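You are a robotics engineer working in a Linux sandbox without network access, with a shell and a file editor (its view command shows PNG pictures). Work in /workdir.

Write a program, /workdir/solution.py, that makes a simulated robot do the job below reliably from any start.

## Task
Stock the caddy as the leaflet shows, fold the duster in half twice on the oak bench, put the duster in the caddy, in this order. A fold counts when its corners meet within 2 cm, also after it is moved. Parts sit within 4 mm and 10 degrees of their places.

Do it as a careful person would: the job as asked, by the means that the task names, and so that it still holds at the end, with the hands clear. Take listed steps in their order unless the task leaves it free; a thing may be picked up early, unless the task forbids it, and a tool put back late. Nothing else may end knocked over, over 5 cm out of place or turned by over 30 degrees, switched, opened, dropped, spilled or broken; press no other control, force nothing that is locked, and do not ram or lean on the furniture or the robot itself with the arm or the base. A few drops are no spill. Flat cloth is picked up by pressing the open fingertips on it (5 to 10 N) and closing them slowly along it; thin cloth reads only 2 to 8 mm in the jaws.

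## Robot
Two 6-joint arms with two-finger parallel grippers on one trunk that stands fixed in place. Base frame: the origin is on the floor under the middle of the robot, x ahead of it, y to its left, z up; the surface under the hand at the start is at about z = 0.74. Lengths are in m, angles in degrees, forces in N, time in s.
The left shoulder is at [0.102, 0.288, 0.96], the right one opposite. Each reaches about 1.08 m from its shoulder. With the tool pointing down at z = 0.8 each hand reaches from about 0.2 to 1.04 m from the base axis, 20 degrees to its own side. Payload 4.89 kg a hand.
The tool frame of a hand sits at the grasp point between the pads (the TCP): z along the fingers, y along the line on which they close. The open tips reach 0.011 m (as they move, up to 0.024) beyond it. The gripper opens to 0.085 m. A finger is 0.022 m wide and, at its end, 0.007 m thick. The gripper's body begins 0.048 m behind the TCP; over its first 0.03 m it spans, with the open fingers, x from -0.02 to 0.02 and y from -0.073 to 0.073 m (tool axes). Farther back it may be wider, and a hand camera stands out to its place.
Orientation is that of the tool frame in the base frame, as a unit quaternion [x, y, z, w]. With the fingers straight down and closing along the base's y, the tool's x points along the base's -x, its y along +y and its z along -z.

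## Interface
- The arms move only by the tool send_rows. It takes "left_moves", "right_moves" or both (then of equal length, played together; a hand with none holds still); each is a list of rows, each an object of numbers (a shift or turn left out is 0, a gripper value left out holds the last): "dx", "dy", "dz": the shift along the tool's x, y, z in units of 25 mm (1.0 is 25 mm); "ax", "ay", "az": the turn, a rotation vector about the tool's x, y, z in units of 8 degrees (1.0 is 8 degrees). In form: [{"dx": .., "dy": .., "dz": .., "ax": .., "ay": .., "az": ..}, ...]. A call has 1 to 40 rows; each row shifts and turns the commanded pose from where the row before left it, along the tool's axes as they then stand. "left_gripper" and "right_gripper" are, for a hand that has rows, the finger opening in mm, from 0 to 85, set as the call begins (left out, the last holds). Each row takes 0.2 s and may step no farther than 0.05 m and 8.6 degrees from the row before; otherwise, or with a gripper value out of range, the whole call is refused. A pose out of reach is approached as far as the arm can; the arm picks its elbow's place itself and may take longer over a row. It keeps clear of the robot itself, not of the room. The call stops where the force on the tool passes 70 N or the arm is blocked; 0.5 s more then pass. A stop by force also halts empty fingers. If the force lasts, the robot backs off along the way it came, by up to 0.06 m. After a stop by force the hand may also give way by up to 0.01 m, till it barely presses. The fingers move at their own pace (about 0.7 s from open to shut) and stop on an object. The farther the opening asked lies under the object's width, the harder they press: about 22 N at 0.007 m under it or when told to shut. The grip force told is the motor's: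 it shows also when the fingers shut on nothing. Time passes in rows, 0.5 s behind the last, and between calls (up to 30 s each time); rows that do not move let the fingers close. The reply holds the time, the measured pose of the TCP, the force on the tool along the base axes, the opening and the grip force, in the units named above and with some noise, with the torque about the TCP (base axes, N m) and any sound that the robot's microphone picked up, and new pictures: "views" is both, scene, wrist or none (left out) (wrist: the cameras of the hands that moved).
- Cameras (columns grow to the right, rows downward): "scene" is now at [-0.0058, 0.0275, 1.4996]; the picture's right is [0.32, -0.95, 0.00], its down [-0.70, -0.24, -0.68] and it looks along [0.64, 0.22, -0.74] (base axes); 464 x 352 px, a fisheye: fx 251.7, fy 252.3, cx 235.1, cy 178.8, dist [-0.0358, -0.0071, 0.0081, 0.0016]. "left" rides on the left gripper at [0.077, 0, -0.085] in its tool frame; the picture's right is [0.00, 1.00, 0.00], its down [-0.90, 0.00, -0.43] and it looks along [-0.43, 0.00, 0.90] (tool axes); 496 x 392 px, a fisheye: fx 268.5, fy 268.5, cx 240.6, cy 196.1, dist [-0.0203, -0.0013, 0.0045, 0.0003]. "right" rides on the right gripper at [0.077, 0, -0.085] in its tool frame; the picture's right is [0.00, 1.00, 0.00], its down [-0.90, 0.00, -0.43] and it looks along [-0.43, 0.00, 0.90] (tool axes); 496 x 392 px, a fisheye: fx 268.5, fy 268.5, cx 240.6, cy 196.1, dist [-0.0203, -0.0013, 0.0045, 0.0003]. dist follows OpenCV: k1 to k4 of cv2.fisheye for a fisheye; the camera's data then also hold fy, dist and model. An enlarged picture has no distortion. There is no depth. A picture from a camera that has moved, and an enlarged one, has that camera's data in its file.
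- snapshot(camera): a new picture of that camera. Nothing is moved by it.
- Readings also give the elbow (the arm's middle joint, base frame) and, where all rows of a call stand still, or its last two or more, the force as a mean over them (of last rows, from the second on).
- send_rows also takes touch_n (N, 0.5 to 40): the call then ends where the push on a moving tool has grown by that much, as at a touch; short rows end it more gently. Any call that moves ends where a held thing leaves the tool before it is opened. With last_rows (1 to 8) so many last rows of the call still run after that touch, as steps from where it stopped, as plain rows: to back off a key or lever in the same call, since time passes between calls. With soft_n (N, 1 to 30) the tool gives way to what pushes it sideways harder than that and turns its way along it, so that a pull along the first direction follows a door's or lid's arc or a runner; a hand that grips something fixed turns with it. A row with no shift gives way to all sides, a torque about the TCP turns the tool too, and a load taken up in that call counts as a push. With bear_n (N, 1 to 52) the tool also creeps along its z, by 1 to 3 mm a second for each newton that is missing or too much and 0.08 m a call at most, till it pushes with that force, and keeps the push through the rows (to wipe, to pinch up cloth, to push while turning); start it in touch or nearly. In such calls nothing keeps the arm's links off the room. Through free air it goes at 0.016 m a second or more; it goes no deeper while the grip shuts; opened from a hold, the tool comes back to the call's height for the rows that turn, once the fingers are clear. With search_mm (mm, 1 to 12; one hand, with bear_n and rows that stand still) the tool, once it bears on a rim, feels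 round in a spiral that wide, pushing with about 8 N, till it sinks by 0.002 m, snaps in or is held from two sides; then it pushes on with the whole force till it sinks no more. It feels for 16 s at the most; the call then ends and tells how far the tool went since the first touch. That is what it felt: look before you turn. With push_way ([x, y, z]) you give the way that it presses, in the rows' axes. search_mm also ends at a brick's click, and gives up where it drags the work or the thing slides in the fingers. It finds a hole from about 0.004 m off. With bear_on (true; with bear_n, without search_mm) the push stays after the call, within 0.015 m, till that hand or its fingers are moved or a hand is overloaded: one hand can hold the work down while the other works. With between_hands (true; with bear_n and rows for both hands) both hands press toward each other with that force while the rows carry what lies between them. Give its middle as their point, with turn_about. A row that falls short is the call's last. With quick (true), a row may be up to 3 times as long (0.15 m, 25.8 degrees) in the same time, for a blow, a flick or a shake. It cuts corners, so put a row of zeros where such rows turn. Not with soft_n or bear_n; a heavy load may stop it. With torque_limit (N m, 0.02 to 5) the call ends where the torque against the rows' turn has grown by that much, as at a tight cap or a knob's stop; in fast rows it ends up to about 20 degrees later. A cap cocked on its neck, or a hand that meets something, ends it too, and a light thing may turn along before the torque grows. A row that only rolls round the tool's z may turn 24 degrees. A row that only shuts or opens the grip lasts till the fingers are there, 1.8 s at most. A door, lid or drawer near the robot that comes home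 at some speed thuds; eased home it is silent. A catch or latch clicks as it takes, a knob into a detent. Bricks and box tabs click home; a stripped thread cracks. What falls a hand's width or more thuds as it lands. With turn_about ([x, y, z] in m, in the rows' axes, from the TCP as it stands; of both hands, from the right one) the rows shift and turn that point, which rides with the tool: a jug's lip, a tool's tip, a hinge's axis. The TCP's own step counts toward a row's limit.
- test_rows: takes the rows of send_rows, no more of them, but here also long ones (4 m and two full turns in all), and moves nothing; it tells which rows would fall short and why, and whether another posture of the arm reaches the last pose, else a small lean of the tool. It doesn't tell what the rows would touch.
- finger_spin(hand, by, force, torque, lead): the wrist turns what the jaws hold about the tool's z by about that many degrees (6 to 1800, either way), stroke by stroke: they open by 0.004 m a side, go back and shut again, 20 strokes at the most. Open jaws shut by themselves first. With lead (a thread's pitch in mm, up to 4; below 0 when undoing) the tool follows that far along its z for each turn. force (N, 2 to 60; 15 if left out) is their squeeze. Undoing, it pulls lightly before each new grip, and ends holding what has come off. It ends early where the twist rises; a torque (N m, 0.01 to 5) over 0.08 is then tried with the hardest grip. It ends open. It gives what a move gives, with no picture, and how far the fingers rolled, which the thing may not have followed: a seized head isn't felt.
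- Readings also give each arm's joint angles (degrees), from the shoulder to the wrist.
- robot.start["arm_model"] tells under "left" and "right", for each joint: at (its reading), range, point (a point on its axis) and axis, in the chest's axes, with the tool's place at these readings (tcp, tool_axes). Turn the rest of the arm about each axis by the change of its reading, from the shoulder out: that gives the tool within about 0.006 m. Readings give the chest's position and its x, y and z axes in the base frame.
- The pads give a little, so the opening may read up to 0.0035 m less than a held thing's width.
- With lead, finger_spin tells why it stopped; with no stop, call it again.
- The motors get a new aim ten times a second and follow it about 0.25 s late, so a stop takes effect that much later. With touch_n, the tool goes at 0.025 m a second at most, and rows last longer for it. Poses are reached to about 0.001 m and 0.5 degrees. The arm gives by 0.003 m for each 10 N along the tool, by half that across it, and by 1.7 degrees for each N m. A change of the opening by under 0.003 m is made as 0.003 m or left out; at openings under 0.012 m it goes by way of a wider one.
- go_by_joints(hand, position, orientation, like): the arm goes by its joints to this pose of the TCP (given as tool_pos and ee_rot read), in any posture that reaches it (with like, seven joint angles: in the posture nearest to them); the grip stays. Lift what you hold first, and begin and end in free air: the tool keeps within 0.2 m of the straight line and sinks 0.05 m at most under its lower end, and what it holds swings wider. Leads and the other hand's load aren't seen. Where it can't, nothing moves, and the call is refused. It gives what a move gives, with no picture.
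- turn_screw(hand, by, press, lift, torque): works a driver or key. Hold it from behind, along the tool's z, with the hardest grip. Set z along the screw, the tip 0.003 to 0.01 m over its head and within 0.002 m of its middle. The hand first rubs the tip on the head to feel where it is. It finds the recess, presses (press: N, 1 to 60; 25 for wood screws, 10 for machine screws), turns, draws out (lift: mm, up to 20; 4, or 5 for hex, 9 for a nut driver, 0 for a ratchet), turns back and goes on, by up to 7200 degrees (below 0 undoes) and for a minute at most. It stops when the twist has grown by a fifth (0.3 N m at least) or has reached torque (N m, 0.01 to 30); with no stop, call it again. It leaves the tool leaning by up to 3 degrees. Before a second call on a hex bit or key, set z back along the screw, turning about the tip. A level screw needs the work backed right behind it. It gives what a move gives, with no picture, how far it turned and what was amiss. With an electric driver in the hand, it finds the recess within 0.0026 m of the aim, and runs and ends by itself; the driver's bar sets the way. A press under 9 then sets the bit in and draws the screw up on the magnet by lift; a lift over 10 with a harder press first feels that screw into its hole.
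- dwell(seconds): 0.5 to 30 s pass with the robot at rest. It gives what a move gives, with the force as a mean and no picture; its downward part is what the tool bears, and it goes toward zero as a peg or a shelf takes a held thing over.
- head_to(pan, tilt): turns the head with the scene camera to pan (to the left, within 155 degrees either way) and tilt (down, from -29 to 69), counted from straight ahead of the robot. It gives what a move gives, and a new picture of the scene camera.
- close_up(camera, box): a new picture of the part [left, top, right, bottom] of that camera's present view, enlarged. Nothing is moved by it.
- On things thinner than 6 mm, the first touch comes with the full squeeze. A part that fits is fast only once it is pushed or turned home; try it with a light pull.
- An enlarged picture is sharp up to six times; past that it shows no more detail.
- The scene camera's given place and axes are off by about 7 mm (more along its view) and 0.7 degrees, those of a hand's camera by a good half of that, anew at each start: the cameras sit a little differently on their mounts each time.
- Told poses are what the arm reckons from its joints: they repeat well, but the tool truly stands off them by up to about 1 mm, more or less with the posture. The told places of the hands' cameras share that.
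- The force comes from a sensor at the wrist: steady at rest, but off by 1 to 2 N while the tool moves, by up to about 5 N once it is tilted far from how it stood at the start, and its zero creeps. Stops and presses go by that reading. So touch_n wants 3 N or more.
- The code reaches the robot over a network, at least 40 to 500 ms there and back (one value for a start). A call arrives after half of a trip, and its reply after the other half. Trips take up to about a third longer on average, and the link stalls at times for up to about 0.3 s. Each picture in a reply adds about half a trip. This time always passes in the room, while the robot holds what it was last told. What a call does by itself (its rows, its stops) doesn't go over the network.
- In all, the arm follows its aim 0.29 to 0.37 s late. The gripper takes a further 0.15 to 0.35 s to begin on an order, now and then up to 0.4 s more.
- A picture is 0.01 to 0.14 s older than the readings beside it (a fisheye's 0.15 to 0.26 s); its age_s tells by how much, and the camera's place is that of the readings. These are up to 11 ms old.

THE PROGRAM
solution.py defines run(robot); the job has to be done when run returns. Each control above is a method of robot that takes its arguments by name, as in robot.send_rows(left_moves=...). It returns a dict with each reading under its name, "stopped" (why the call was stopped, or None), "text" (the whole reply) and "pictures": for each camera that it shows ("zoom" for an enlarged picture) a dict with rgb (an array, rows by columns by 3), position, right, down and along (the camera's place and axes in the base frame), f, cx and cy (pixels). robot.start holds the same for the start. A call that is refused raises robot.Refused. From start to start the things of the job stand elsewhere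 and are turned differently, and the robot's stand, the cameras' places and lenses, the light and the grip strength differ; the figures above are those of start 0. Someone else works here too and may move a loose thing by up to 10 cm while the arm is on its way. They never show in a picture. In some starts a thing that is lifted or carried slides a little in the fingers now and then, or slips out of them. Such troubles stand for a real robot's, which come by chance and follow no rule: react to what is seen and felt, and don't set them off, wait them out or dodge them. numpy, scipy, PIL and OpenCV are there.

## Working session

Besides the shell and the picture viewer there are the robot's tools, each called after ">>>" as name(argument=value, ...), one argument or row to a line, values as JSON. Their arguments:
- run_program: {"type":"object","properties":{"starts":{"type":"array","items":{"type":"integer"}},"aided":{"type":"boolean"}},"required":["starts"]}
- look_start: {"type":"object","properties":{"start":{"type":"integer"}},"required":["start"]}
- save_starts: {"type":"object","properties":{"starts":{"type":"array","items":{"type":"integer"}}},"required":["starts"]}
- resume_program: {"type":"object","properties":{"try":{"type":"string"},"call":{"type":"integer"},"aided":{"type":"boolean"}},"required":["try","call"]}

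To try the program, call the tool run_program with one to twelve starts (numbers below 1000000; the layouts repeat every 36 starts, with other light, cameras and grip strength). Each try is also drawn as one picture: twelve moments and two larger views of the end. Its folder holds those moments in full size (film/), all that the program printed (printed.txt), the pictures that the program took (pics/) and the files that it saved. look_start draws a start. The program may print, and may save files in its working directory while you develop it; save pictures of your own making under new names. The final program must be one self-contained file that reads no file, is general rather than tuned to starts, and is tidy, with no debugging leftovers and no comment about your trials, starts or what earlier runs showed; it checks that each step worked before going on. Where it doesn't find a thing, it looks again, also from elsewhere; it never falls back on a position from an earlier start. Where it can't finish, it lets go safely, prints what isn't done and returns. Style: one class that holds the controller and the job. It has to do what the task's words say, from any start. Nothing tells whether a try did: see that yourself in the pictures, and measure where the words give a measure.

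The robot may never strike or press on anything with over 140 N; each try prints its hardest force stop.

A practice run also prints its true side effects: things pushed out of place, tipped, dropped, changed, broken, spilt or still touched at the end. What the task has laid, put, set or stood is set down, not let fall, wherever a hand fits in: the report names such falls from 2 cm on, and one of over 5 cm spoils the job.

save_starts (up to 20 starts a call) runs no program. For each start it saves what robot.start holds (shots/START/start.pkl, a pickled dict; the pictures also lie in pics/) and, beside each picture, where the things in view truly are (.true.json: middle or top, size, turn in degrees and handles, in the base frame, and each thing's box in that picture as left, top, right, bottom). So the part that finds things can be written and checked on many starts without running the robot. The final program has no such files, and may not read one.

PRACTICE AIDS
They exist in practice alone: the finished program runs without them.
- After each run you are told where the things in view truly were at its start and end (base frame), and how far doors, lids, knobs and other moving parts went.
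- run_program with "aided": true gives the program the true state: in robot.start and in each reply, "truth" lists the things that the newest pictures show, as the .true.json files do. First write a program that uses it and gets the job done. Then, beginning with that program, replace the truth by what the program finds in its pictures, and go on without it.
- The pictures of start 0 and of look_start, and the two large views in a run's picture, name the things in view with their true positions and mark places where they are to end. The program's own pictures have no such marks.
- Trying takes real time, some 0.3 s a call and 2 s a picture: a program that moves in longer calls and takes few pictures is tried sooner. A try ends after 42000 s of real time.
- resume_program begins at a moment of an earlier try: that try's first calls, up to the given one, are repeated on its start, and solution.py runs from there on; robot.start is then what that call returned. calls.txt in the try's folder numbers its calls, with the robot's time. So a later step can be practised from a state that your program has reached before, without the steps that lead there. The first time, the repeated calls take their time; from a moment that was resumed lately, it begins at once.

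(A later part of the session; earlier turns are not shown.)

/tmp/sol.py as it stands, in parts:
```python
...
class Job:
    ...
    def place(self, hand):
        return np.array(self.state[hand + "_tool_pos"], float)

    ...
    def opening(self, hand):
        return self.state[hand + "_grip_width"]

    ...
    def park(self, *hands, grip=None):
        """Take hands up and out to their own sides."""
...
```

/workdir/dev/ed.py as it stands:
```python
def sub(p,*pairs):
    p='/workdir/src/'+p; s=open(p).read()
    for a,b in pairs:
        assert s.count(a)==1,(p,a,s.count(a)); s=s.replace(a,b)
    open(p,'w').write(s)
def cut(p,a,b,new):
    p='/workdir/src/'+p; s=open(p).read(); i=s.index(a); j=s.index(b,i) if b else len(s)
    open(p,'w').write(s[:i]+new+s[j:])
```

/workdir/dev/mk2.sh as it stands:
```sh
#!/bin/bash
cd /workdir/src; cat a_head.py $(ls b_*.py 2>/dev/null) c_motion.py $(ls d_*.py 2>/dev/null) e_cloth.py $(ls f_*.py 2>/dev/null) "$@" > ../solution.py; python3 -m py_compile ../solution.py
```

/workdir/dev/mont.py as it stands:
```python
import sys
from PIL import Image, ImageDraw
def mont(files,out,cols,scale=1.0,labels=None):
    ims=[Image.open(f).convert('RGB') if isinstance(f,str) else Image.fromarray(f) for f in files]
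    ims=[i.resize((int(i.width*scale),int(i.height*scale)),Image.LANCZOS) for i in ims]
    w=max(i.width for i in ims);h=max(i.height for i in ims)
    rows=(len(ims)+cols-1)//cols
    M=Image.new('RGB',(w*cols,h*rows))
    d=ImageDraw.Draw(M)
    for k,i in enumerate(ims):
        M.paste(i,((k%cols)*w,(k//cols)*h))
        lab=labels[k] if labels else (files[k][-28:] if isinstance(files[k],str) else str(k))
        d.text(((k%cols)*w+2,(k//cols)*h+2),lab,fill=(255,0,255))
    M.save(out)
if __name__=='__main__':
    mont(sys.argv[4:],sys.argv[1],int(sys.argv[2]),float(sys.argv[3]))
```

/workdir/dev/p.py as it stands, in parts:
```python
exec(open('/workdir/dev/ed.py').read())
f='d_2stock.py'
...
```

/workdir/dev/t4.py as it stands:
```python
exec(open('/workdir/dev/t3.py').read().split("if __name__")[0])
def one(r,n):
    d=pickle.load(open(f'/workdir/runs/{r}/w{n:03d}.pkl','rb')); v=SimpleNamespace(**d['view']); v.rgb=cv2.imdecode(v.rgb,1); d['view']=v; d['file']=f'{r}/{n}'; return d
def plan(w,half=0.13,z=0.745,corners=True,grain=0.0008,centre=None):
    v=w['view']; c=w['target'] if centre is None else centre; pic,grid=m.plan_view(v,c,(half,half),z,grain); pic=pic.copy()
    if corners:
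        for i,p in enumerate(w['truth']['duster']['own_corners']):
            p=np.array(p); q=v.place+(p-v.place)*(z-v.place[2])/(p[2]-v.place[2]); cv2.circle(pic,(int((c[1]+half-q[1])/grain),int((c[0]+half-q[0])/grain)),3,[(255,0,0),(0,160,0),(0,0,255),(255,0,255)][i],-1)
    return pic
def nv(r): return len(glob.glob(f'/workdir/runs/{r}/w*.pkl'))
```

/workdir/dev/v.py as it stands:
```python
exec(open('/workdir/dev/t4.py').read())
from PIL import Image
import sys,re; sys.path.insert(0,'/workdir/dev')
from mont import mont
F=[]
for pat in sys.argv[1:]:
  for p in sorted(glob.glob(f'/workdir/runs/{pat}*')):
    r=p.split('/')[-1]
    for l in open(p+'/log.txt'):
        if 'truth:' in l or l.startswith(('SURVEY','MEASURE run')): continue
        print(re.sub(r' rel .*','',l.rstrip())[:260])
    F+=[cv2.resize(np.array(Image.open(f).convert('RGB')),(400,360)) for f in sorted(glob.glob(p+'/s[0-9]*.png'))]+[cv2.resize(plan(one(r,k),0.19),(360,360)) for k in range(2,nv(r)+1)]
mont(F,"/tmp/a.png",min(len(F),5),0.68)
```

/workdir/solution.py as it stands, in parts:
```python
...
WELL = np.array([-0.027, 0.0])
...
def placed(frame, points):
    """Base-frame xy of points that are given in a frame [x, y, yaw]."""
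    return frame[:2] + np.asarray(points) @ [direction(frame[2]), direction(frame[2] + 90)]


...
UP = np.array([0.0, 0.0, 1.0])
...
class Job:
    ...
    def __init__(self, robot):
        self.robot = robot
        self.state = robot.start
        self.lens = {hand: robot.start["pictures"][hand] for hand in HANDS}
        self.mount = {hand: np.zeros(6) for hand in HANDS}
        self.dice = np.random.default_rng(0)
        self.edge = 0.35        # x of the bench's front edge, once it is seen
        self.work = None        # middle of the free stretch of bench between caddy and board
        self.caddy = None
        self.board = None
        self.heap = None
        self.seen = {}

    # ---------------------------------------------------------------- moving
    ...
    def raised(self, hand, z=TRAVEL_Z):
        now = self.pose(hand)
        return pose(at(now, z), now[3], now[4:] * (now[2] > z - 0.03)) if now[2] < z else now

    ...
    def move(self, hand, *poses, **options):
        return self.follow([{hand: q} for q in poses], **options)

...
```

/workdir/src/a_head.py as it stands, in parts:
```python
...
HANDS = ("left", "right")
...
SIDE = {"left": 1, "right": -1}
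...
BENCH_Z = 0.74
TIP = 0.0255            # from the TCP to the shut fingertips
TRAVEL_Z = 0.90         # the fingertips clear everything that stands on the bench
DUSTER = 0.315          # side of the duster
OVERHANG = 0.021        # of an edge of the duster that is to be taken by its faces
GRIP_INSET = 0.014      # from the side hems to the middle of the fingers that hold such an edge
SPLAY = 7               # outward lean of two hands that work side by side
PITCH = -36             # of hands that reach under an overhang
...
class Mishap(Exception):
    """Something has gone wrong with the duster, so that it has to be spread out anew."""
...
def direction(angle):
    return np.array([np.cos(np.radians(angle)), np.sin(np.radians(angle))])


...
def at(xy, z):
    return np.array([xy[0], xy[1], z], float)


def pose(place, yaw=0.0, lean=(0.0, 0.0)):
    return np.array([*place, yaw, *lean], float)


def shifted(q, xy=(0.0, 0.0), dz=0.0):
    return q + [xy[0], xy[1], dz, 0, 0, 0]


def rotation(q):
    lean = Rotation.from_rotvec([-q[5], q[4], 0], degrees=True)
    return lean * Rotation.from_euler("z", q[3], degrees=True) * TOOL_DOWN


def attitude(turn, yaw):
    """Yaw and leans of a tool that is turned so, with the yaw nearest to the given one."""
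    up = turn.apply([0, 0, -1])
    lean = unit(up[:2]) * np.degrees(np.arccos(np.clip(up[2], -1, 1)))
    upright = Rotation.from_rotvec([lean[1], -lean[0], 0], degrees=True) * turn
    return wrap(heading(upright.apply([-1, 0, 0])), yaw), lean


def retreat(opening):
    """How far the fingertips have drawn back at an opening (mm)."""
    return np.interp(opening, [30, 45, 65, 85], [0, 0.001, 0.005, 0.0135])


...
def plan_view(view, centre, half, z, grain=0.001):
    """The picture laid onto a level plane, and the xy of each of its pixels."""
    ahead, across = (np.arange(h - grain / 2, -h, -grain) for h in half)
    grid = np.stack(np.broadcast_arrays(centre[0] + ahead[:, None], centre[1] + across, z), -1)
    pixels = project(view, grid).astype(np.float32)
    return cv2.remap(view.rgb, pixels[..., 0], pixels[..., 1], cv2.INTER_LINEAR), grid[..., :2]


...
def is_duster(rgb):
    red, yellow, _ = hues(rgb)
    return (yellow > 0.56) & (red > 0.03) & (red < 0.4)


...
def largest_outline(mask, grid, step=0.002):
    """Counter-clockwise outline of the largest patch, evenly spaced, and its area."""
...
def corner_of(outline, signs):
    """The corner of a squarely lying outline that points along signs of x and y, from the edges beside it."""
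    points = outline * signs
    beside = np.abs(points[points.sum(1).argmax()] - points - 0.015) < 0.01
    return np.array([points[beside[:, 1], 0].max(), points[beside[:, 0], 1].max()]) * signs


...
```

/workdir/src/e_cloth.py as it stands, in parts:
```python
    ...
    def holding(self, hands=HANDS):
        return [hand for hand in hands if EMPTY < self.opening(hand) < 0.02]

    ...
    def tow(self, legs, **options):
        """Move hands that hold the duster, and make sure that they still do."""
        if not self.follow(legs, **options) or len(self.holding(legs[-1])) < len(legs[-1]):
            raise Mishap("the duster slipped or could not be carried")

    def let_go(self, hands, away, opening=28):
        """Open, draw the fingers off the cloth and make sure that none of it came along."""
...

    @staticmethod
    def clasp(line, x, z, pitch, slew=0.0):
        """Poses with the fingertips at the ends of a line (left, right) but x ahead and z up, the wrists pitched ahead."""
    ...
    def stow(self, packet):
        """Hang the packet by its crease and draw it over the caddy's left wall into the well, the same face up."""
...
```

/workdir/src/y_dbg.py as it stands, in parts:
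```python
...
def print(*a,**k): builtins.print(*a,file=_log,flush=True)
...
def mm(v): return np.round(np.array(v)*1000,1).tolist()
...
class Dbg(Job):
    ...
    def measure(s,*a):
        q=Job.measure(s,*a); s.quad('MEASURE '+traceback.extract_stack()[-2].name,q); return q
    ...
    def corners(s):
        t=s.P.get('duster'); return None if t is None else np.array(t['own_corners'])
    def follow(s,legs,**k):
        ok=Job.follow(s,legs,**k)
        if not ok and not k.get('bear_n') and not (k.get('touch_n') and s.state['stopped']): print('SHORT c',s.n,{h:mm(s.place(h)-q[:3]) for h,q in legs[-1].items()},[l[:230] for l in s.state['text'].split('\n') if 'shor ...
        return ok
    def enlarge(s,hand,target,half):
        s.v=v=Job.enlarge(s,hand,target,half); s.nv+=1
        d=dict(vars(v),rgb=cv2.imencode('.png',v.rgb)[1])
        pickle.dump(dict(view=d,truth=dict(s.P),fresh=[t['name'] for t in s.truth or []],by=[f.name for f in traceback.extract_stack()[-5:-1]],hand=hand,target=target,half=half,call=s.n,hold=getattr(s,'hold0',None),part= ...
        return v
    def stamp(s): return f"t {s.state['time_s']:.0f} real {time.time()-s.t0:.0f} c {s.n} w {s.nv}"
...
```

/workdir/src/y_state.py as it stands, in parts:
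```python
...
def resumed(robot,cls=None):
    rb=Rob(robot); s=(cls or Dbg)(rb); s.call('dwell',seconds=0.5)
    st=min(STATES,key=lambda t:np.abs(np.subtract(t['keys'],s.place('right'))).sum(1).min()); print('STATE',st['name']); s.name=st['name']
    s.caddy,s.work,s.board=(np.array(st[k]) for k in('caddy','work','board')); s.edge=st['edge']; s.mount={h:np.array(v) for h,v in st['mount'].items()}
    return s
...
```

>>> resume_program(
  try="045_start140",
  call=503,
  aided=true,
)

```text
start 140: the program ran to its end; ended at 884 s after 40 calls; force stops 0; side effects: none; picture: runs/056_start140/film.png
truly, at the start (base frame, m): stubby brush middle [0.759, 0.378, 0.752], turned -108.0 degrees; air puffer middle [0.475, 0.509, 0.795], turned -154.0 degrees; cleaner bottle middle [0.507, 0.423, 0.785], turned -124.0 degrees; swab tube middle [0.581, 0.51, 0.783], turned -35.0 degrees; duster middle [0.645, 0.172, 0.759], its own corners [[0.595, 0.13, 0.741], [0.547, 0.207, 0.742], [0.634, 0.152, 0.78], [0.736, 0.114, 0.748]], 20% lying open; oak bench top [0.728, 0.13, 0.74], turned -90.0 degrees; caddy top [0.571, -0.175, 0.746], turned -90.0 degrees; cleaning job board middle [0.598, 0.465, 0.744], turned -90.0 degrees; caddy middle [0.598, -0.175, 0.755], turned -90.0 degrees
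truly, at the end (base frame, m): stubby brush middle [0.7, -0.098, 0.791], turned -163.0 degrees; air puffer middle [0.7, -0.15, 0.8], turned 177.0 degrees; cleaner bottle middle [0.701, -0.203, 0.79], turned -127.0 degrees; swab tube middle [0.701, -0.252, 0.788], turned -172.0 degrees; duster middle [0.572, -0.176, 0.75], its own corners [[0.491, -0.113, 0.747], [0.492, -0.116, 0.756], [0.493, -0.099, 0.753], [0.496, -0.107, 0.747]], 26% lying open; oak bench top [0.728, 0.13, 0.74], turned -90.0 degrees; caddy top [0.572, -0.175, 0.746], turned -90.0 degrees; caddy middle [0.599, -0.175, 0.755], turned -90.0 degrees; cleaning job board middle [0.598, 0.465, 0.744], turned -90.0 degrees
```

```bash
cd /workdir && python dev/v.py 056_
```

```text
STATE 045_start140
     TRUE [[-32.3, -26.5, 1.0], [-38.3, -30.5, 15.0], [-27.3, -24.5, 6.0], [-36.3, -20.5, 1.0]] d01,12,23,30,02,13 [16, 15, 11, 7, 7, 17] t 823 real 4 c 3 w 1
JUT [20.5, 19.5]
J [[-32.3, -26.5, 1.0], [-38.3, -30.5, 15.0], [-27.3, -24.5, 6.0], [-36.3, -20.5, 1.0]] [24.7, 138.3, 1.2]
J [[-32.3, -26.5, 1.0], [-38.3, -30.5, 15.0], [-27.3, -24.5, 6.0], [-36.3, -20.5, 1.0]] [24.7, 138.5, 13.5]
J [[-32.3, -26.5, 1.0], [-38.3, -30.5, 15.0], [-27.3, -24.5, 6.0], [-36.3, -20.5, 1.0]] [25.1, 138.5, 21.5]
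J [[-32.3, -26.5, 1.0], [-38.3, -30.5, 15.0], [-27.3, -24.5, 6.0], [-36.3, -20.5, 1.0]] [24.4, 137.8, 28.6]
J [[-32.3, -26.5, 1.0], [-38.3, -30.5, 15.0], [-27.3, -24.5, 6.0], [-36.3, -20.5, 1.0]] [23.8, 137.2, 36.0]
J [[-32.3, -26.5, 1.0], [-37.3, -30.5, 15.0], [-27.3, -24.5, 6.0], [-36.3, -20.5, 1.0]] [26.7, 137.9, 39.3]
J [[-31.3, -26.5, 1.0], [-37.3, -30.5, 15.0], [-27.3, -23.5, 6.0], [-35.3, -20.5, 1.0]] [6.5, 137.7, 40.7]
J [[-32.3, -26.5, 1.0], [-37.3, -30.5, 15.0], [-27.3, -24.5, 6.0], [-36.3, -20.5, 1.0]] [-2.3, 138.1, 37.1]
J [[-32.3, -26.5, 1.0], [-38.3, -29.5, 14.0], [-27.3, -23.5, 6.0], [-36.3, -20.5, 1.0]] [-9.3, 138.2, 32.8]
J [[-35.3, -25.5, 1.0], [-56.3, -19.5, 9.0], [-32.3, -22.5, 6.0], [-39.3, -19.5, 1.0]] [-14.8, 137.8, 30.6]
HANG [[-17, 135, -165], [16, 138, -144], [13, 131, -171], [-13, 130, -165]] D [39, 28, 27, 6, 31, 37] c 28
LAID [[-150, 100, -37], [-149, 98, -29], [-148, 115, -32], [-145, 106, -37]] D [8, 17, 11, 8, 16, 12] c 31
MEASURE stow edges [163.9, 155.9, 157.3, 158.2] stray 3.6 gaps [1.6, 5.5, 0.3, 0.9]
     TRUE [[-86.3, -275.5, 7.0], [-85.3, -278.5, 16.0], [-84.3, -261.5, 13.0], [-81.3, -269.5, 7.0]] d01,12,23,30,02,13 [10, 17, 10, 8, 15, 13] t 884 real 174 c 38 w 2
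DONE t 884 real 174 c 38 w 2
```

View /tmp/a.png

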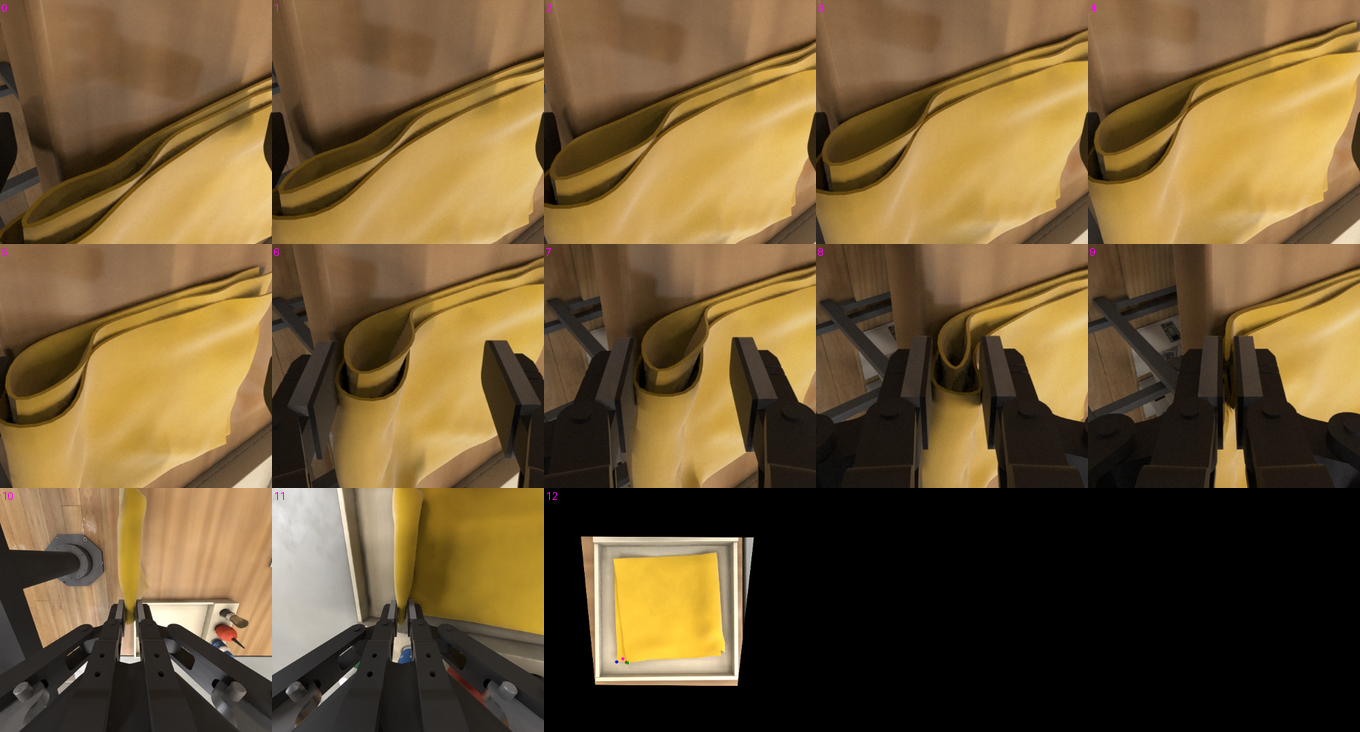

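```bash
cd /workdir; cat > src/z5.py <<'E'
LG=8
class Step(Dbg):
    def call(s,control,**a):
        if a.get('left_gripper')==0 and a.get('right_gripper')==0 and abs(s.pose('left')[4])>25: a['left_gripper']=float(LG)
        return Dbg.call(s,control,**a)
    def debug(s,*a):
        Dbg.debug(s,*a); print('   open',s.opening('left'),s.opening('right'),s.state['left_gripper_force'])
def run(robot):
    s=resumed(robot,Step); s.cap=s.state['time_s']+300
    try:
        packet=s.measure((-0.11, s.place('right')[1]-s.work[1]), (0.14, 0.13), 0.36, 0.004); s.on=True
        s.stow(packet); print('DONE',s.stamp())
    except Exception: print(traceback.format_exc()[-100:])
E
bash dev/mk2.sh y_dbg.py y_state.py z5.py
```

```text
(no output)
```

>>> resume_program(
  try="045_start140",
  call=503,
  aided=true,
)

```text
start 140: the program ran to its end; ended at 876 s after 27 calls; force stops 0; side effects: none; picture: runs/057_start140/film.png
truly, at the start (base frame, m): stubby brush middle [0.759, 0.378, 0.752], turned -108.0 degrees; air puffer middle [0.475, 0.509, 0.795], turned -154.0 degrees; cleaner bottle middle [0.507, 0.423, 0.785], turned -124.0 degrees; swab tube middle [0.581, 0.51, 0.783], turned -35.0 degrees; duster middle [0.645, 0.172, 0.759], its own corners [[0.595, 0.13, 0.741], [0.547, 0.207, 0.742], [0.634, 0.152, 0.78], [0.736, 0.114, 0.748]], 20% lying open; oak bench top [0.728, 0.13, 0.74], turned -90.0 degrees; caddy top [0.571, -0.175, 0.746], turned -90.0 degrees; cleaning job board middle [0.598, 0.465, 0.744], turned -90.0 degrees; caddy middle [0.598, -0.175, 0.755], turned -90.0 degrees
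truly, at the end (base frame, m): stubby brush middle [0.7, -0.098, 0.791], turned -163.0 degrees; air puffer middle [0.7, -0.15, 0.8], turned 177.0 degrees; cleaner bottle middle [0.701, -0.203, 0.79], turned -127.0 degrees; swab tube middle [0.701, -0.252, 0.788], turned -172.0 degrees; duster middle [0.575, -0.171, 0.75], its own corners [[0.5, -0.099, 0.747], [0.499, -0.107, 0.756], [0.505, -0.088, 0.754], [0.505, -0.092, 0.747]], 26% lying open; oak bench top [0.728, 0.13, 0.74], turned -90.0 degrees; caddy top [0.572, -0.175, 0.746], turned -90.0 degrees; caddy middle [0.599, -0.175, 0.755], turned -90.0 degrees; cleaning job board middle [0.598, 0.465, 0.744], turned -90.0 degrees
```

```bash
cd /workdir && python dev/v.py 057_
```

```text
STATE 045_start140
     TRUE [[-32.3, -26.5, 1.0], [-38.3, -30.5, 15.0], [-27.3, -24.5, 6.0], [-36.3, -20.5, 1.0]] d01,12,23,30,02,13 [16, 15, 11, 7, 7, 17] t 823 real 6 c 3 w 1
JUT [20.5, 19.5]
   open 0.0 0.0 29.9
JAWS [[149, 137, -27], [129, 143, -18], [153, 140, -23], [145, 143, -27]] [0.3939 0.0003 0.7678] [0.3927 0.138  0.7675]
   open 0.007 0.0109 2.3
HANG [[-9, 140, -162], [21, 140, -139], [14, 134, -166], [-6, 137, -162]] D [38, 29, 21, 4, 24, 36] c 15
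   open 0.0062 0.0109 0.3
LAID [[-141, 114, -37], [-142, 106, -29], [-136, 125, -32], [-136, 121, -37]] D [11, 20, 6, 9, 13, 18] c 18
   open 0.007 0.0105 2.4
MEASURE stow edges [166.0, 157.5, 155.2, 159.0] stray 4.8 gaps [4.4, 7.1, 2.1, 2.3]
     TRUE [[-77.3, -261.5, 7.0], [-78.3, -269.5, 16.0], [-72.3, -250.5, 14.0], [-72.3, -254.5, 7.0]] d01,12,23,30,02,13 [12, 20, 8, 9, 14, 18] t 876 real 208 c 25 w 2
DONE t 876 real 208 c 25 w 2
```

```bash
cd /workdir; cat > src/z5.py <<'E'
class Step(Dbg):
    def take_overhang(self, piece):
        ends = np.array([corner_of(piece.outline, [-1, SIDE[hand]]) for hand in HANDS])
        jut, line = self.edge - ends[:, 0], np.c_[[self.edge] * 2, ends[:, 1] + [-GRIP_INSET, 0.017]]
        def over(x, z, opening):
            jaw = -opening / 2000 * direction(-PITCH) + retreat(opening) * direction(-PITCH - 90)
            p=self.clasp(line, x + jaw[0], z + jaw[1], PITCH); p['right'][2]+=0.002; return p
        self.park(*HANDS)
        way = [self.clasp(line + [[0, 0.12], [0, -0.12]], 0, 0.2, 0), self.clasp(line, -0.01, 0.1, PITCH / 2), over(0.006, 0.04, 48)]
        self.follow(way, grip=48); self.follow([over(0.006, 0.0065, 48)], step=0.005, rest=1); self.debug('JAWS')
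        for opening in (42,36,30,24,18,12):
            self.follow([over(0.006, 0.0065, opening)], step=0.005, grip=opening, rest=1)
            if opening in(30,24,18,12): self.debug('JAWS')
        self.follow([over(0.006, 0.007, 7)], step=0.005, grip=0, rest=2); self.debug('JAWS')
        return line, jut[0]
    def debug(s,*a):
        if a[0]=='JAWS':
            v=s.call('close_up',camera='left',box=[150,150,330,330])['pictures']['zoom']; s.k+=1; Image.fromarray(v['rgb']).save(f's{s.k:02d}_J.png'); print('J',np.round(1000*(s.corners()-s.work)).astype(int).tolist(),[(s.state[h+'_wrist_force'],s.opening(h)) for h in HANDS])
        else: Dbg.debug(s,*a)
def run(robot):
    s=resumed(robot,Step); s.cap=s.state['time_s']+300
    try:
        packet=s.measure((-0.11, s.place('right')[1]-s.work[1]), (0.14, 0.13), 0.36, 0.004); s.on=True
        s.stow(packet); print('DONE',s.stamp())
    except Exception: print(traceback.format_exc()[-100:])
E
bash dev/mk2.sh y_dbg.py y_state.py z5.py
```

```text
(no output)
```

>>> resume_program(
  try="045_start140",
  call=503,
  aided=true,
)

```text
start 140: the program ran to its end; ended at 881 s after 33 calls; force stops 0; side effects: none; picture: runs/058_start140/film.png
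truly, at the start (base frame, m): stubby brush middle [0.759, 0.378, 0.752], turned -108.0 degrees; air puffer middle [0.475, 0.509, 0.795], turned -154.0 degrees; cleaner bottle middle [0.507, 0.423, 0.785], turned -124.0 degrees; swab tube middle [0.581, 0.51, 0.783], turned -35.0 degrees; duster middle [0.645, 0.172, 0.759], its own corners [[0.595, 0.13, 0.741], [0.547, 0.207, 0.742], [0.634, 0.152, 0.78], [0.736, 0.114, 0.748]], 20% lying open; oak bench top [0.728, 0.13, 0.74], turned -90.0 degrees; caddy top [0.571, -0.175, 0.746], turned -90.0 degrees; cleaning job board middle [0.598, 0.465, 0.744], turned -90.0 degrees; caddy middle [0.598, -0.175, 0.755], turned -90.0 degrees
truly, at the end (base frame, m): stubby brush middle [0.7, -0.098, 0.791], turned -163.0 degrees; air puffer middle [0.7, -0.15, 0.8], turned 177.0 degrees; cleaner bottle middle [0.701, -0.203, 0.79], turned -127.0 degrees; swab tube middle [0.701, -0.252, 0.788], turned -172.0 degrees; duster middle [0.594, -0.166, 0.755], its own corners [[0.501, -0.096, 0.749], [0.52, -0.097, 0.751], [0.618, -0.076, 0.775], [0.608, -0.059, 0.767]], 28% lying open; oak bench top [0.728, 0.13, 0.74], turned -90.0 degrees; caddy top [0.572, -0.175, 0.746], turned -90.0 degrees; caddy middle [0.599, -0.175, 0.755], turned -90.0 degrees; cleaning job board middle [0.598, 0.465, 0.744], turned -90.0 degrees
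```

```bash
cd /workdir && python dev/v.py 058_
```

```text
STATE 045_start140
     TRUE [[-32.3, -26.5, 1.0], [-38.3, -30.5, 15.0], [-27.3, -24.5, 6.0], [-36.3, -20.5, 1.0]] d01,12,23,30,02,13 [16, 15, 11, 7, 7, 17] t 823 real 5 c 3 w 1
J [[-32, -27, 1], [-38, -31, 15], [-27, -25, 6], [-36, -21, 1]] [([0.6, -0.1, 0.1], 0.0484), ([0.4, 0.0, 0.3], 0.0484)]
J [[-32, -27, 1], [-38, -30, 14], [-27, -25, 6], [-36, -21, 1]] [([0.6, -0.2, -0.3], 0.0296), ([0.0, -0.3, -0.1], 0.0304)]
J [[-32, -27, 1], [-39, -29, 14], [-27, -25, 6], [-36, -21, 1]] [([0.8, 0.0, -0.2], 0.0238), ([0.0, -0.3, -0.1], 0.0246)]
J [[-32, -28, 1], [-39, -34, 14], [-27, -30, 9], [-36, -22, 1]] [([0.4, -0.1, -0.7], 0.0175), ([0.0, -0.5, 0.1], 0.0164)]
J [[-31, -27, 1], [-39, -34, 14], [-26, -31, 10], [-35, -22, 1]] [([0.8, -0.1, -0.3], 0.0133), ([-0.1, -0.7, 0.1], 0.0117)]
J [[-31, -28, 1], [-39, -38, 15], [-25, -35, 9], [-35, -22, 1]] [([0.6, -0.3, -0.4], 0.0097), ([0.3, 0.0, 2.0], 0.0043)]
HANG [[-13, 138, -166], [25, 127, -146], [-15, 30, -197], [-39, 29, -200]] D [44, 117, 24, 117, 112, 129] c 21
LAID [[-140, 116, -37], [-118, 118, -34], [-22, 138, -10], [-33, 154, -18]] D [22, 101, 21, 115, 123, 94] c 24
MEASURE stow edges [163.3, 183.3, 194.3, 144.6] stray 28.1 gaps [2.1, 24.2, 7.5, 32.3]
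     TRUE [[-76.3, -258.5, 9.0], [-57.3, -259.5, 11.0], [40.7, -238.5, 35.0], [30.7, -221.5, 27.0]] d01,12,23,30,02,13 [19, 103, 21, 115, 122, 97] t 881 real 210 c 31 w 2
DONE t 881 real 210 c 31 w 2
```

View /tmp/a.png

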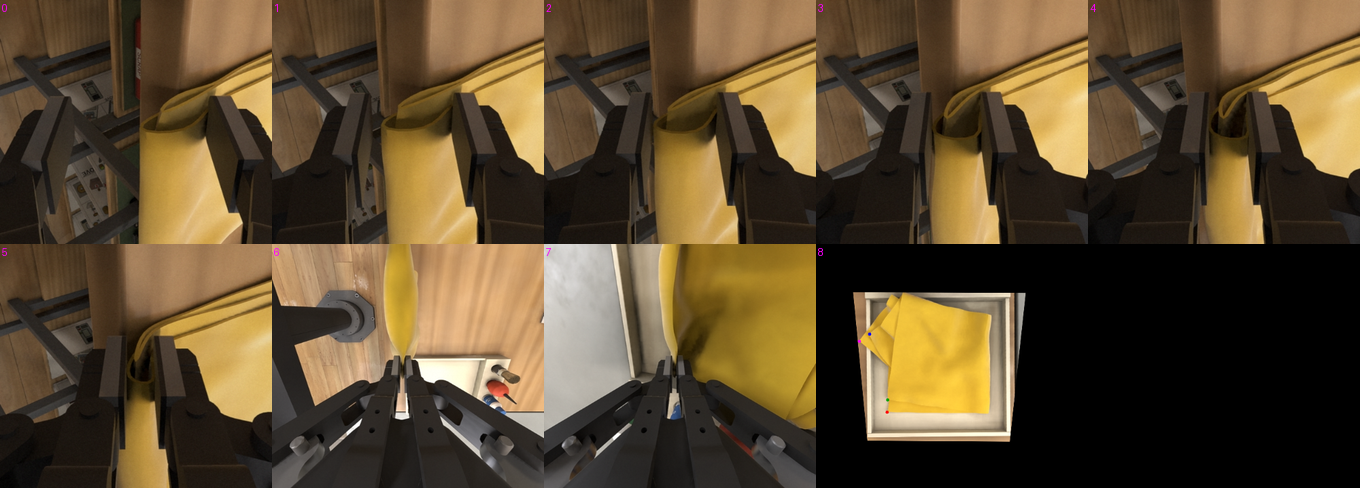

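```bash
cd /workdir; cp src/e_cloth.py dev/e_cloth_classic.txt; cat > /tmp/e1.py <<'E'
exec(open('/workdir/dev/ed.py').read())
f='e_cloth.py'
cut(f,'    @staticmethod\n    def clasp','','''    def clasp(self, frame, x, z, pitch, spread=0.0):
        """Poses with the fingertips side by side, x ahead in a frame and z up, and the wrists pitched ahead."""
        span, yaw = self.grasp
        poses = {}
        for hand, side in SIDE.items():
            turn = Rotation.from_euler("ZYX", [frame[2], pitch, -SPLAY * side], degrees=True) * rotation(pose(UP, yaw))
            tips = at(placed(frame, [x, side * (span / 2 + spread)]), BENCH_Z + z)
            poses[hand] = pose(tips - turn.apply(UP) * TIP, *attitude(turn, frame[2] + yaw))
        return poses

    def carry(self, frame, *way, step=0.012):
        """Lead the clasped edge through stops (x, z, pitch) in a frame."""
        self.tow([self.clasp(frame, *stop) for stop in way], step=step, rest=2)

    def swing(self, start, end, z):
        """Carry the hanging duster from one frame to another, slowly enough for it to keep still."""
        self.tow([self.clasp(start + (end - start) * t, 0, z, 0) for t in np.linspace(0, 1, 20)], rest=4)

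    def take_overhang(self, piece, yaw):
        """Take the edge that juts over the bench's front by its faces; gives the frame of the grips and their depth."""
        left, right = (corner_of(piece.outline, [-1, side]) for side in (1, -1))
        jut = self.edge - np.array([left[0], right[0]])
        self.debug("JUT", mm(jut))
        if jut.min() < 0.012 or jut.max() > 0.04:
            raise Mishap("the duster does not jut over the bench's edge as it should")
        frame = np.array([self.edge, (left[1] + right[1]) / 2, 0])
        self.grasp = (left[1] - right[1] - 2 * GRIP_INSET, yaw)

        def under(x, z, opening=85):
            """Poses with the tips of the lower fingers there."""
            jaw = opening / 2000 * direction(-PITCH) + retreat(opening) * direction(-PITCH - 90)
            return self.clasp(frame, x + jaw[0], z + jaw[1], PITCH)

        self.park(*HANDS)
        way = [self.clasp(frame, 0, 0.2, 0, 0.12), self.clasp(frame, -0.01, 0.1, PITCH / 2),
               under(-0.04, -0.005), under(-0.022, -0.033)]
        if not (self.follow(way, grip=85) and self.follow([under(-0.003, -0.033)], step=0.006, touch_n=6)):
            raise Mishap("the hands did not get under the duster")
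        self.follow([under(-0.003, 0.001), under(-0.001, 0.005)], step=0.006)
        for opening in (68, 51, 34, 17, 0):
            self.follow([under(-0.001, 0.007, opening)], step=0.005, grip=opening, rest=1)
        self.debug("JAWS")
        if len(self.holding()) < 2:
            raise Mishap("the edge of the duster was not caught")
        return frame, jut[0]

    def far_corner(self, near):
        """The far left corner of the strip, near a place, seen by the left hand while it holds the other end."""
        target = at(near, BENCH_Z + 0.003)
        picture, grid = plan_view(self.enlarge("left", target, (0.05, 0.05, 0)), target, (0.05, 0.05), target[2])
        outline, area = largest_outline(is_duster(picture), grid)
        if area < 0.0009:
            raise Mishap("the end of the duster is not where it should be")
        self.debug("FAR", corner_of(outline, [1, 1]) - self.work[:2])
        return corner_of(outline, [1, 1])

    def second_fold(self, strip):
        """Hang the strip by its end, trail half of it along the bench's edge and lay the other half back on that."""
        frame, bite = self.take_overhang(strip, 90)
        self.carry(frame, (-0.01, 0.05, PITCH), (-0.02, 0.115, PITCH / 2), (-0.03, 0.22, 0), (0, 0.33, 0), step=0.016)
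        half = self.grasp[0] / 2 + GRIP_INSET
        lane = np.array([self.edge - OVERHANG + half, frame[1] + DUSTER / 4, -90])
        self.swing(frame, lane + [0, 0.07, 0], 0.33)
        self.debug("HANG")
        self.carry(lane, (-0.07, 0.3, 0), (-0.01, 0.283, 0), (0.05, 0.258, 0), (0.11, 0.22, 0), (0.17, 0.175, 0),
                   (0.22, 0.13, 0), (0.16, 0.14, 0), step=0.015)
        corner = lane[:2] + [half, 0]
        for way in ((0.135, 0.145, 0), (0.095, 0.115, -8), (0.06, 0.08, -18)), ((0.013, 0.03, -26), (0, 0.012, -30)):
            corner = self.far_corner(corner)
            lane[:2] = corner - [half, bite]
            self.carry(lane, *way)
        self.debug("LAID")
        self.let_go(HANDS, np.array([0, 1]), 18)
        self.move("left", shifted(self.raised("left", TRAVEL_Z + 0.03), (0.03, 0.15)))
        return self.measure((-0.11, corner[1] - DUSTER / 4 - self.work[1]), (0.14, 0.13), 0.36, 0.004)

    def stow(self, packet):
        """Hang the packet by its front edge and draw it over the caddy's left wall into the well, the same face up."""
        frame, _ = self.take_overhang(packet, -90)
        self.carry(frame, (0, 0.05, PITCH), (0.025, 0.12, PITCH / 2), (0.05, 0.19, 0), step=0.015)
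        self.debug("HANG")
        well = np.array([*placed(self.caddy, WELL), self.caddy[2] + 90])
        self.swing(frame + [0.05, 0, 0], well + [0, 0.15, 0], 0.19)
        self.carry(well, (0.15, 0.17, 0), (0.135, 0.15, 0), (0.075, 0.105, 8), (0.015, 0.06, 15), (-0.047, 0.02, 18))
        self.debug("LAID")
        self.let_go(HANDS, -direction(well[2]), 20)
        self.move("left", shifted(self.raised("left", TRAVEL_Z + 0.03), (-0.03, 0.15)))
        return self.measure(well[:2] - self.work[:2], (0.097, 0.11), 0.36, 0.01)
''')
sub('a_head.py',('GRIP_INSET = 0.014 ','GRIP_INSET = 0.015 '),('OVERHANG = 0.021 ','OVERHANG = 0.022 '),('        self.heap = None\n','        self.heap = None\n        self.grasp = None       # span and yaw of the hands while they clasp an edge of the duster\n'))
E
python /tmp/e1.py; cat > src/z5.py <<'E'
def run(robot):
    s=resumed(robot); s.cap=s.state['time_s']+500
    try:
        s.stow(s.second_fold(s.measure((s.edge+0.137-s.work[0],s.place('right')[1]-s.work[1]),(0.2,0.13),0.42,0.002))); print('DONE',s.stamp())
    except Exception: print(traceback.format_exc()[-400:])
E
python dev/mkres.py 028_start202; bash dev/mk2.sh y_dbg.py y_state.py z5.py && grep -c "def swing" solution.py
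```

```text
1Traceback (most recent call last):
  File "/tmp/e1.py", line 92, in <module>
    sub('a_head.py',('GRIP_INSET = 0.014 ','GRIP_INSET = 0.015 '),('OVERHANG = 0.021 ','OVERHANG = 0.022 '),('        self.heap = None\n','        self.heap = None\n        self.grasp = None       # span and yaw of the hands while they clasp an edge of the duster\n'))
    ~~~^^^^^^^^^^^^^^^^^^^^^^^^^^^^^^^^^^^^^^^^^^^^^^^^^^^^^^^^^^^^^^^^^^^^^^^^^^^^^^^^^^^^^^^^^^^^^^^^^^^^^^^^^^^^^^^^^^^^^^^^^^^^^^^^^^^^^^^^^^^^^^^^^^^^^^^^^^^^^^^^^^^^^^^^^^^^^^^^^^^^^^^^^^^^^^^^^^^^^^^^^^^^^^^^^^^^^^^^^^^^^^^^^^^^^^^^^^^^^^^^^^^^^^^^^^^^^^^^^^^^^
  File "<string>", line 4, in sub
AssertionError: ('/workdir/src/a_head.py', '        self.heap = None\n', 0)
```

>>> resume_program(
  try="049_start202",
  call=94,
  aided=true,
)

```text
start 202: the program ran to its end; ended at 292 s after 23 calls; force stops 0; side effects: duster is still touched; picture: runs/059_start202/film.png
truly, at the start (base frame, m): stubby brush middle [0.493, 0.339, 0.786], turned 45.0 degrees; air puffer middle [0.668, 0.241, 0.795], turned -75.0 degrees; cleaner bottle middle [0.543, 0.32, 0.785], turned -101.0 degrees; swab tube middle [0.654, 0.387, 0.783], turned -114.0 degrees; duster middle [0.606, -0.007, 0.757], its own corners [[0.545, -0.045, 0.741], [0.492, 0.009, 0.744], [0.672, -0.014, 0.741], [0.618, -0.083, 0.746]], 25% lying open; oak bench top [0.678, -0.02, 0.74], turned -90.0 degrees; caddy top [0.521, -0.325, 0.746], turned -90.0 degrees; caddy middle [0.548, -0.325, 0.755], turned -90.0 degrees; cleaning job board middle [0.548, 0.315, 0.744], turned -90.0 degrees; leaflet middle [0.863, 0.05, 0.873], turned -95.0 degrees
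truly, at the end (base frame, m): stubby brush middle [0.493, 0.339, 0.786], turned 45.0 degrees; air puffer middle [0.668, 0.241, 0.795], turned -75.0 degrees; cleaner bottle middle [0.543, 0.32, 0.785], turned -101.0 degrees; swab tube middle [0.654, 0.387, 0.783], turned -114.0 degrees; duster middle [0.419, 0.0, 0.749], its own corners [[0.489, 0.056, 0.791], [0.487, 0.057, 0.794], [0.498, 0.068, 0.741], [0.482, 0.08, 0.744]], 26% lying open; oak bench top [0.678, -0.02, 0.74], turned -90.0 degrees; caddy top [0.521, -0.325, 0.746], turned -90.0 degrees; cleaning job board middle [0.548, 0.315, 0.744], turned -90.0 degrees; leaflet middle [0.863, 0.05, 0.873], turned -95.0 degrees; caddy middle [0.548, -0.325, 0.755], turned -90.0 degrees; goods board middle [0.721, 0.275, 0.554], turned -90.0 degrees
```

```bash
cd /workdir && python dev/v.py 059_
```

```text
STATE 028_start202
     TRUE [[-190.6, 56.4, -13.0], [-191.6, 58.4, -4.0], [123.4, 57.4, 4.0], [119.4, 55.4, 2.0]] d01,12,23,30,02,13 [9, 315, 5, 310, 314, 311] t 243 real 5 c 3 w 1
JUT [21.5, 27.5]
JAWS [[1, 137, -1], [0, 139, 2], [304, 143, -23], [300, 141, -25]] [ 0.343  -0.0743  0.7679] [0.3434 0.0633 0.7681]
HANG [[139, 0, 1], [138, 0, 3], [142, 6, -314], [137, 11, -316]] D [2, 317, 7, 317, 315, 319] c 16
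FAR [-28.5, 69.4] [[-28.6, 55.4, 1.0], [-44.6, 67.4, 4.0]]
FAR [-29.0, 67.9] [[-28.6, 55.4, 1.0], [-44.6, 67.4, 4.0]]
SHORT c 21 {'left': [0.1, -15.1, 18.1], 'right': [-0.2, -17.9, 23.1]} ['right hand out of reach, approached as far as the arm can: row 6 (row 6: the arm would meet the other arm; short by 0.006 m and 1.0 degrees)']
y(lane, *way)
    ~~~~~~~~~~^^^^^^^^^^^^
  File "solution.py", line 1215, in carry
    self.tow([self.clasp(frame, *stop) for stop in way], step=step, rest=2)
    ~~~~~~~~^^^^^^^^^^^^^^^^^^^^^^^^^^^^^^^^^^^^^^^^^^^^^^^^^^^^^^^^^^^^^^^
  File "solution.py", line 1039, in tow
    raise Mishap("the duster slipped or could not be carried")
<run_path>.Mishap: the duster slipped or could not be carried
```

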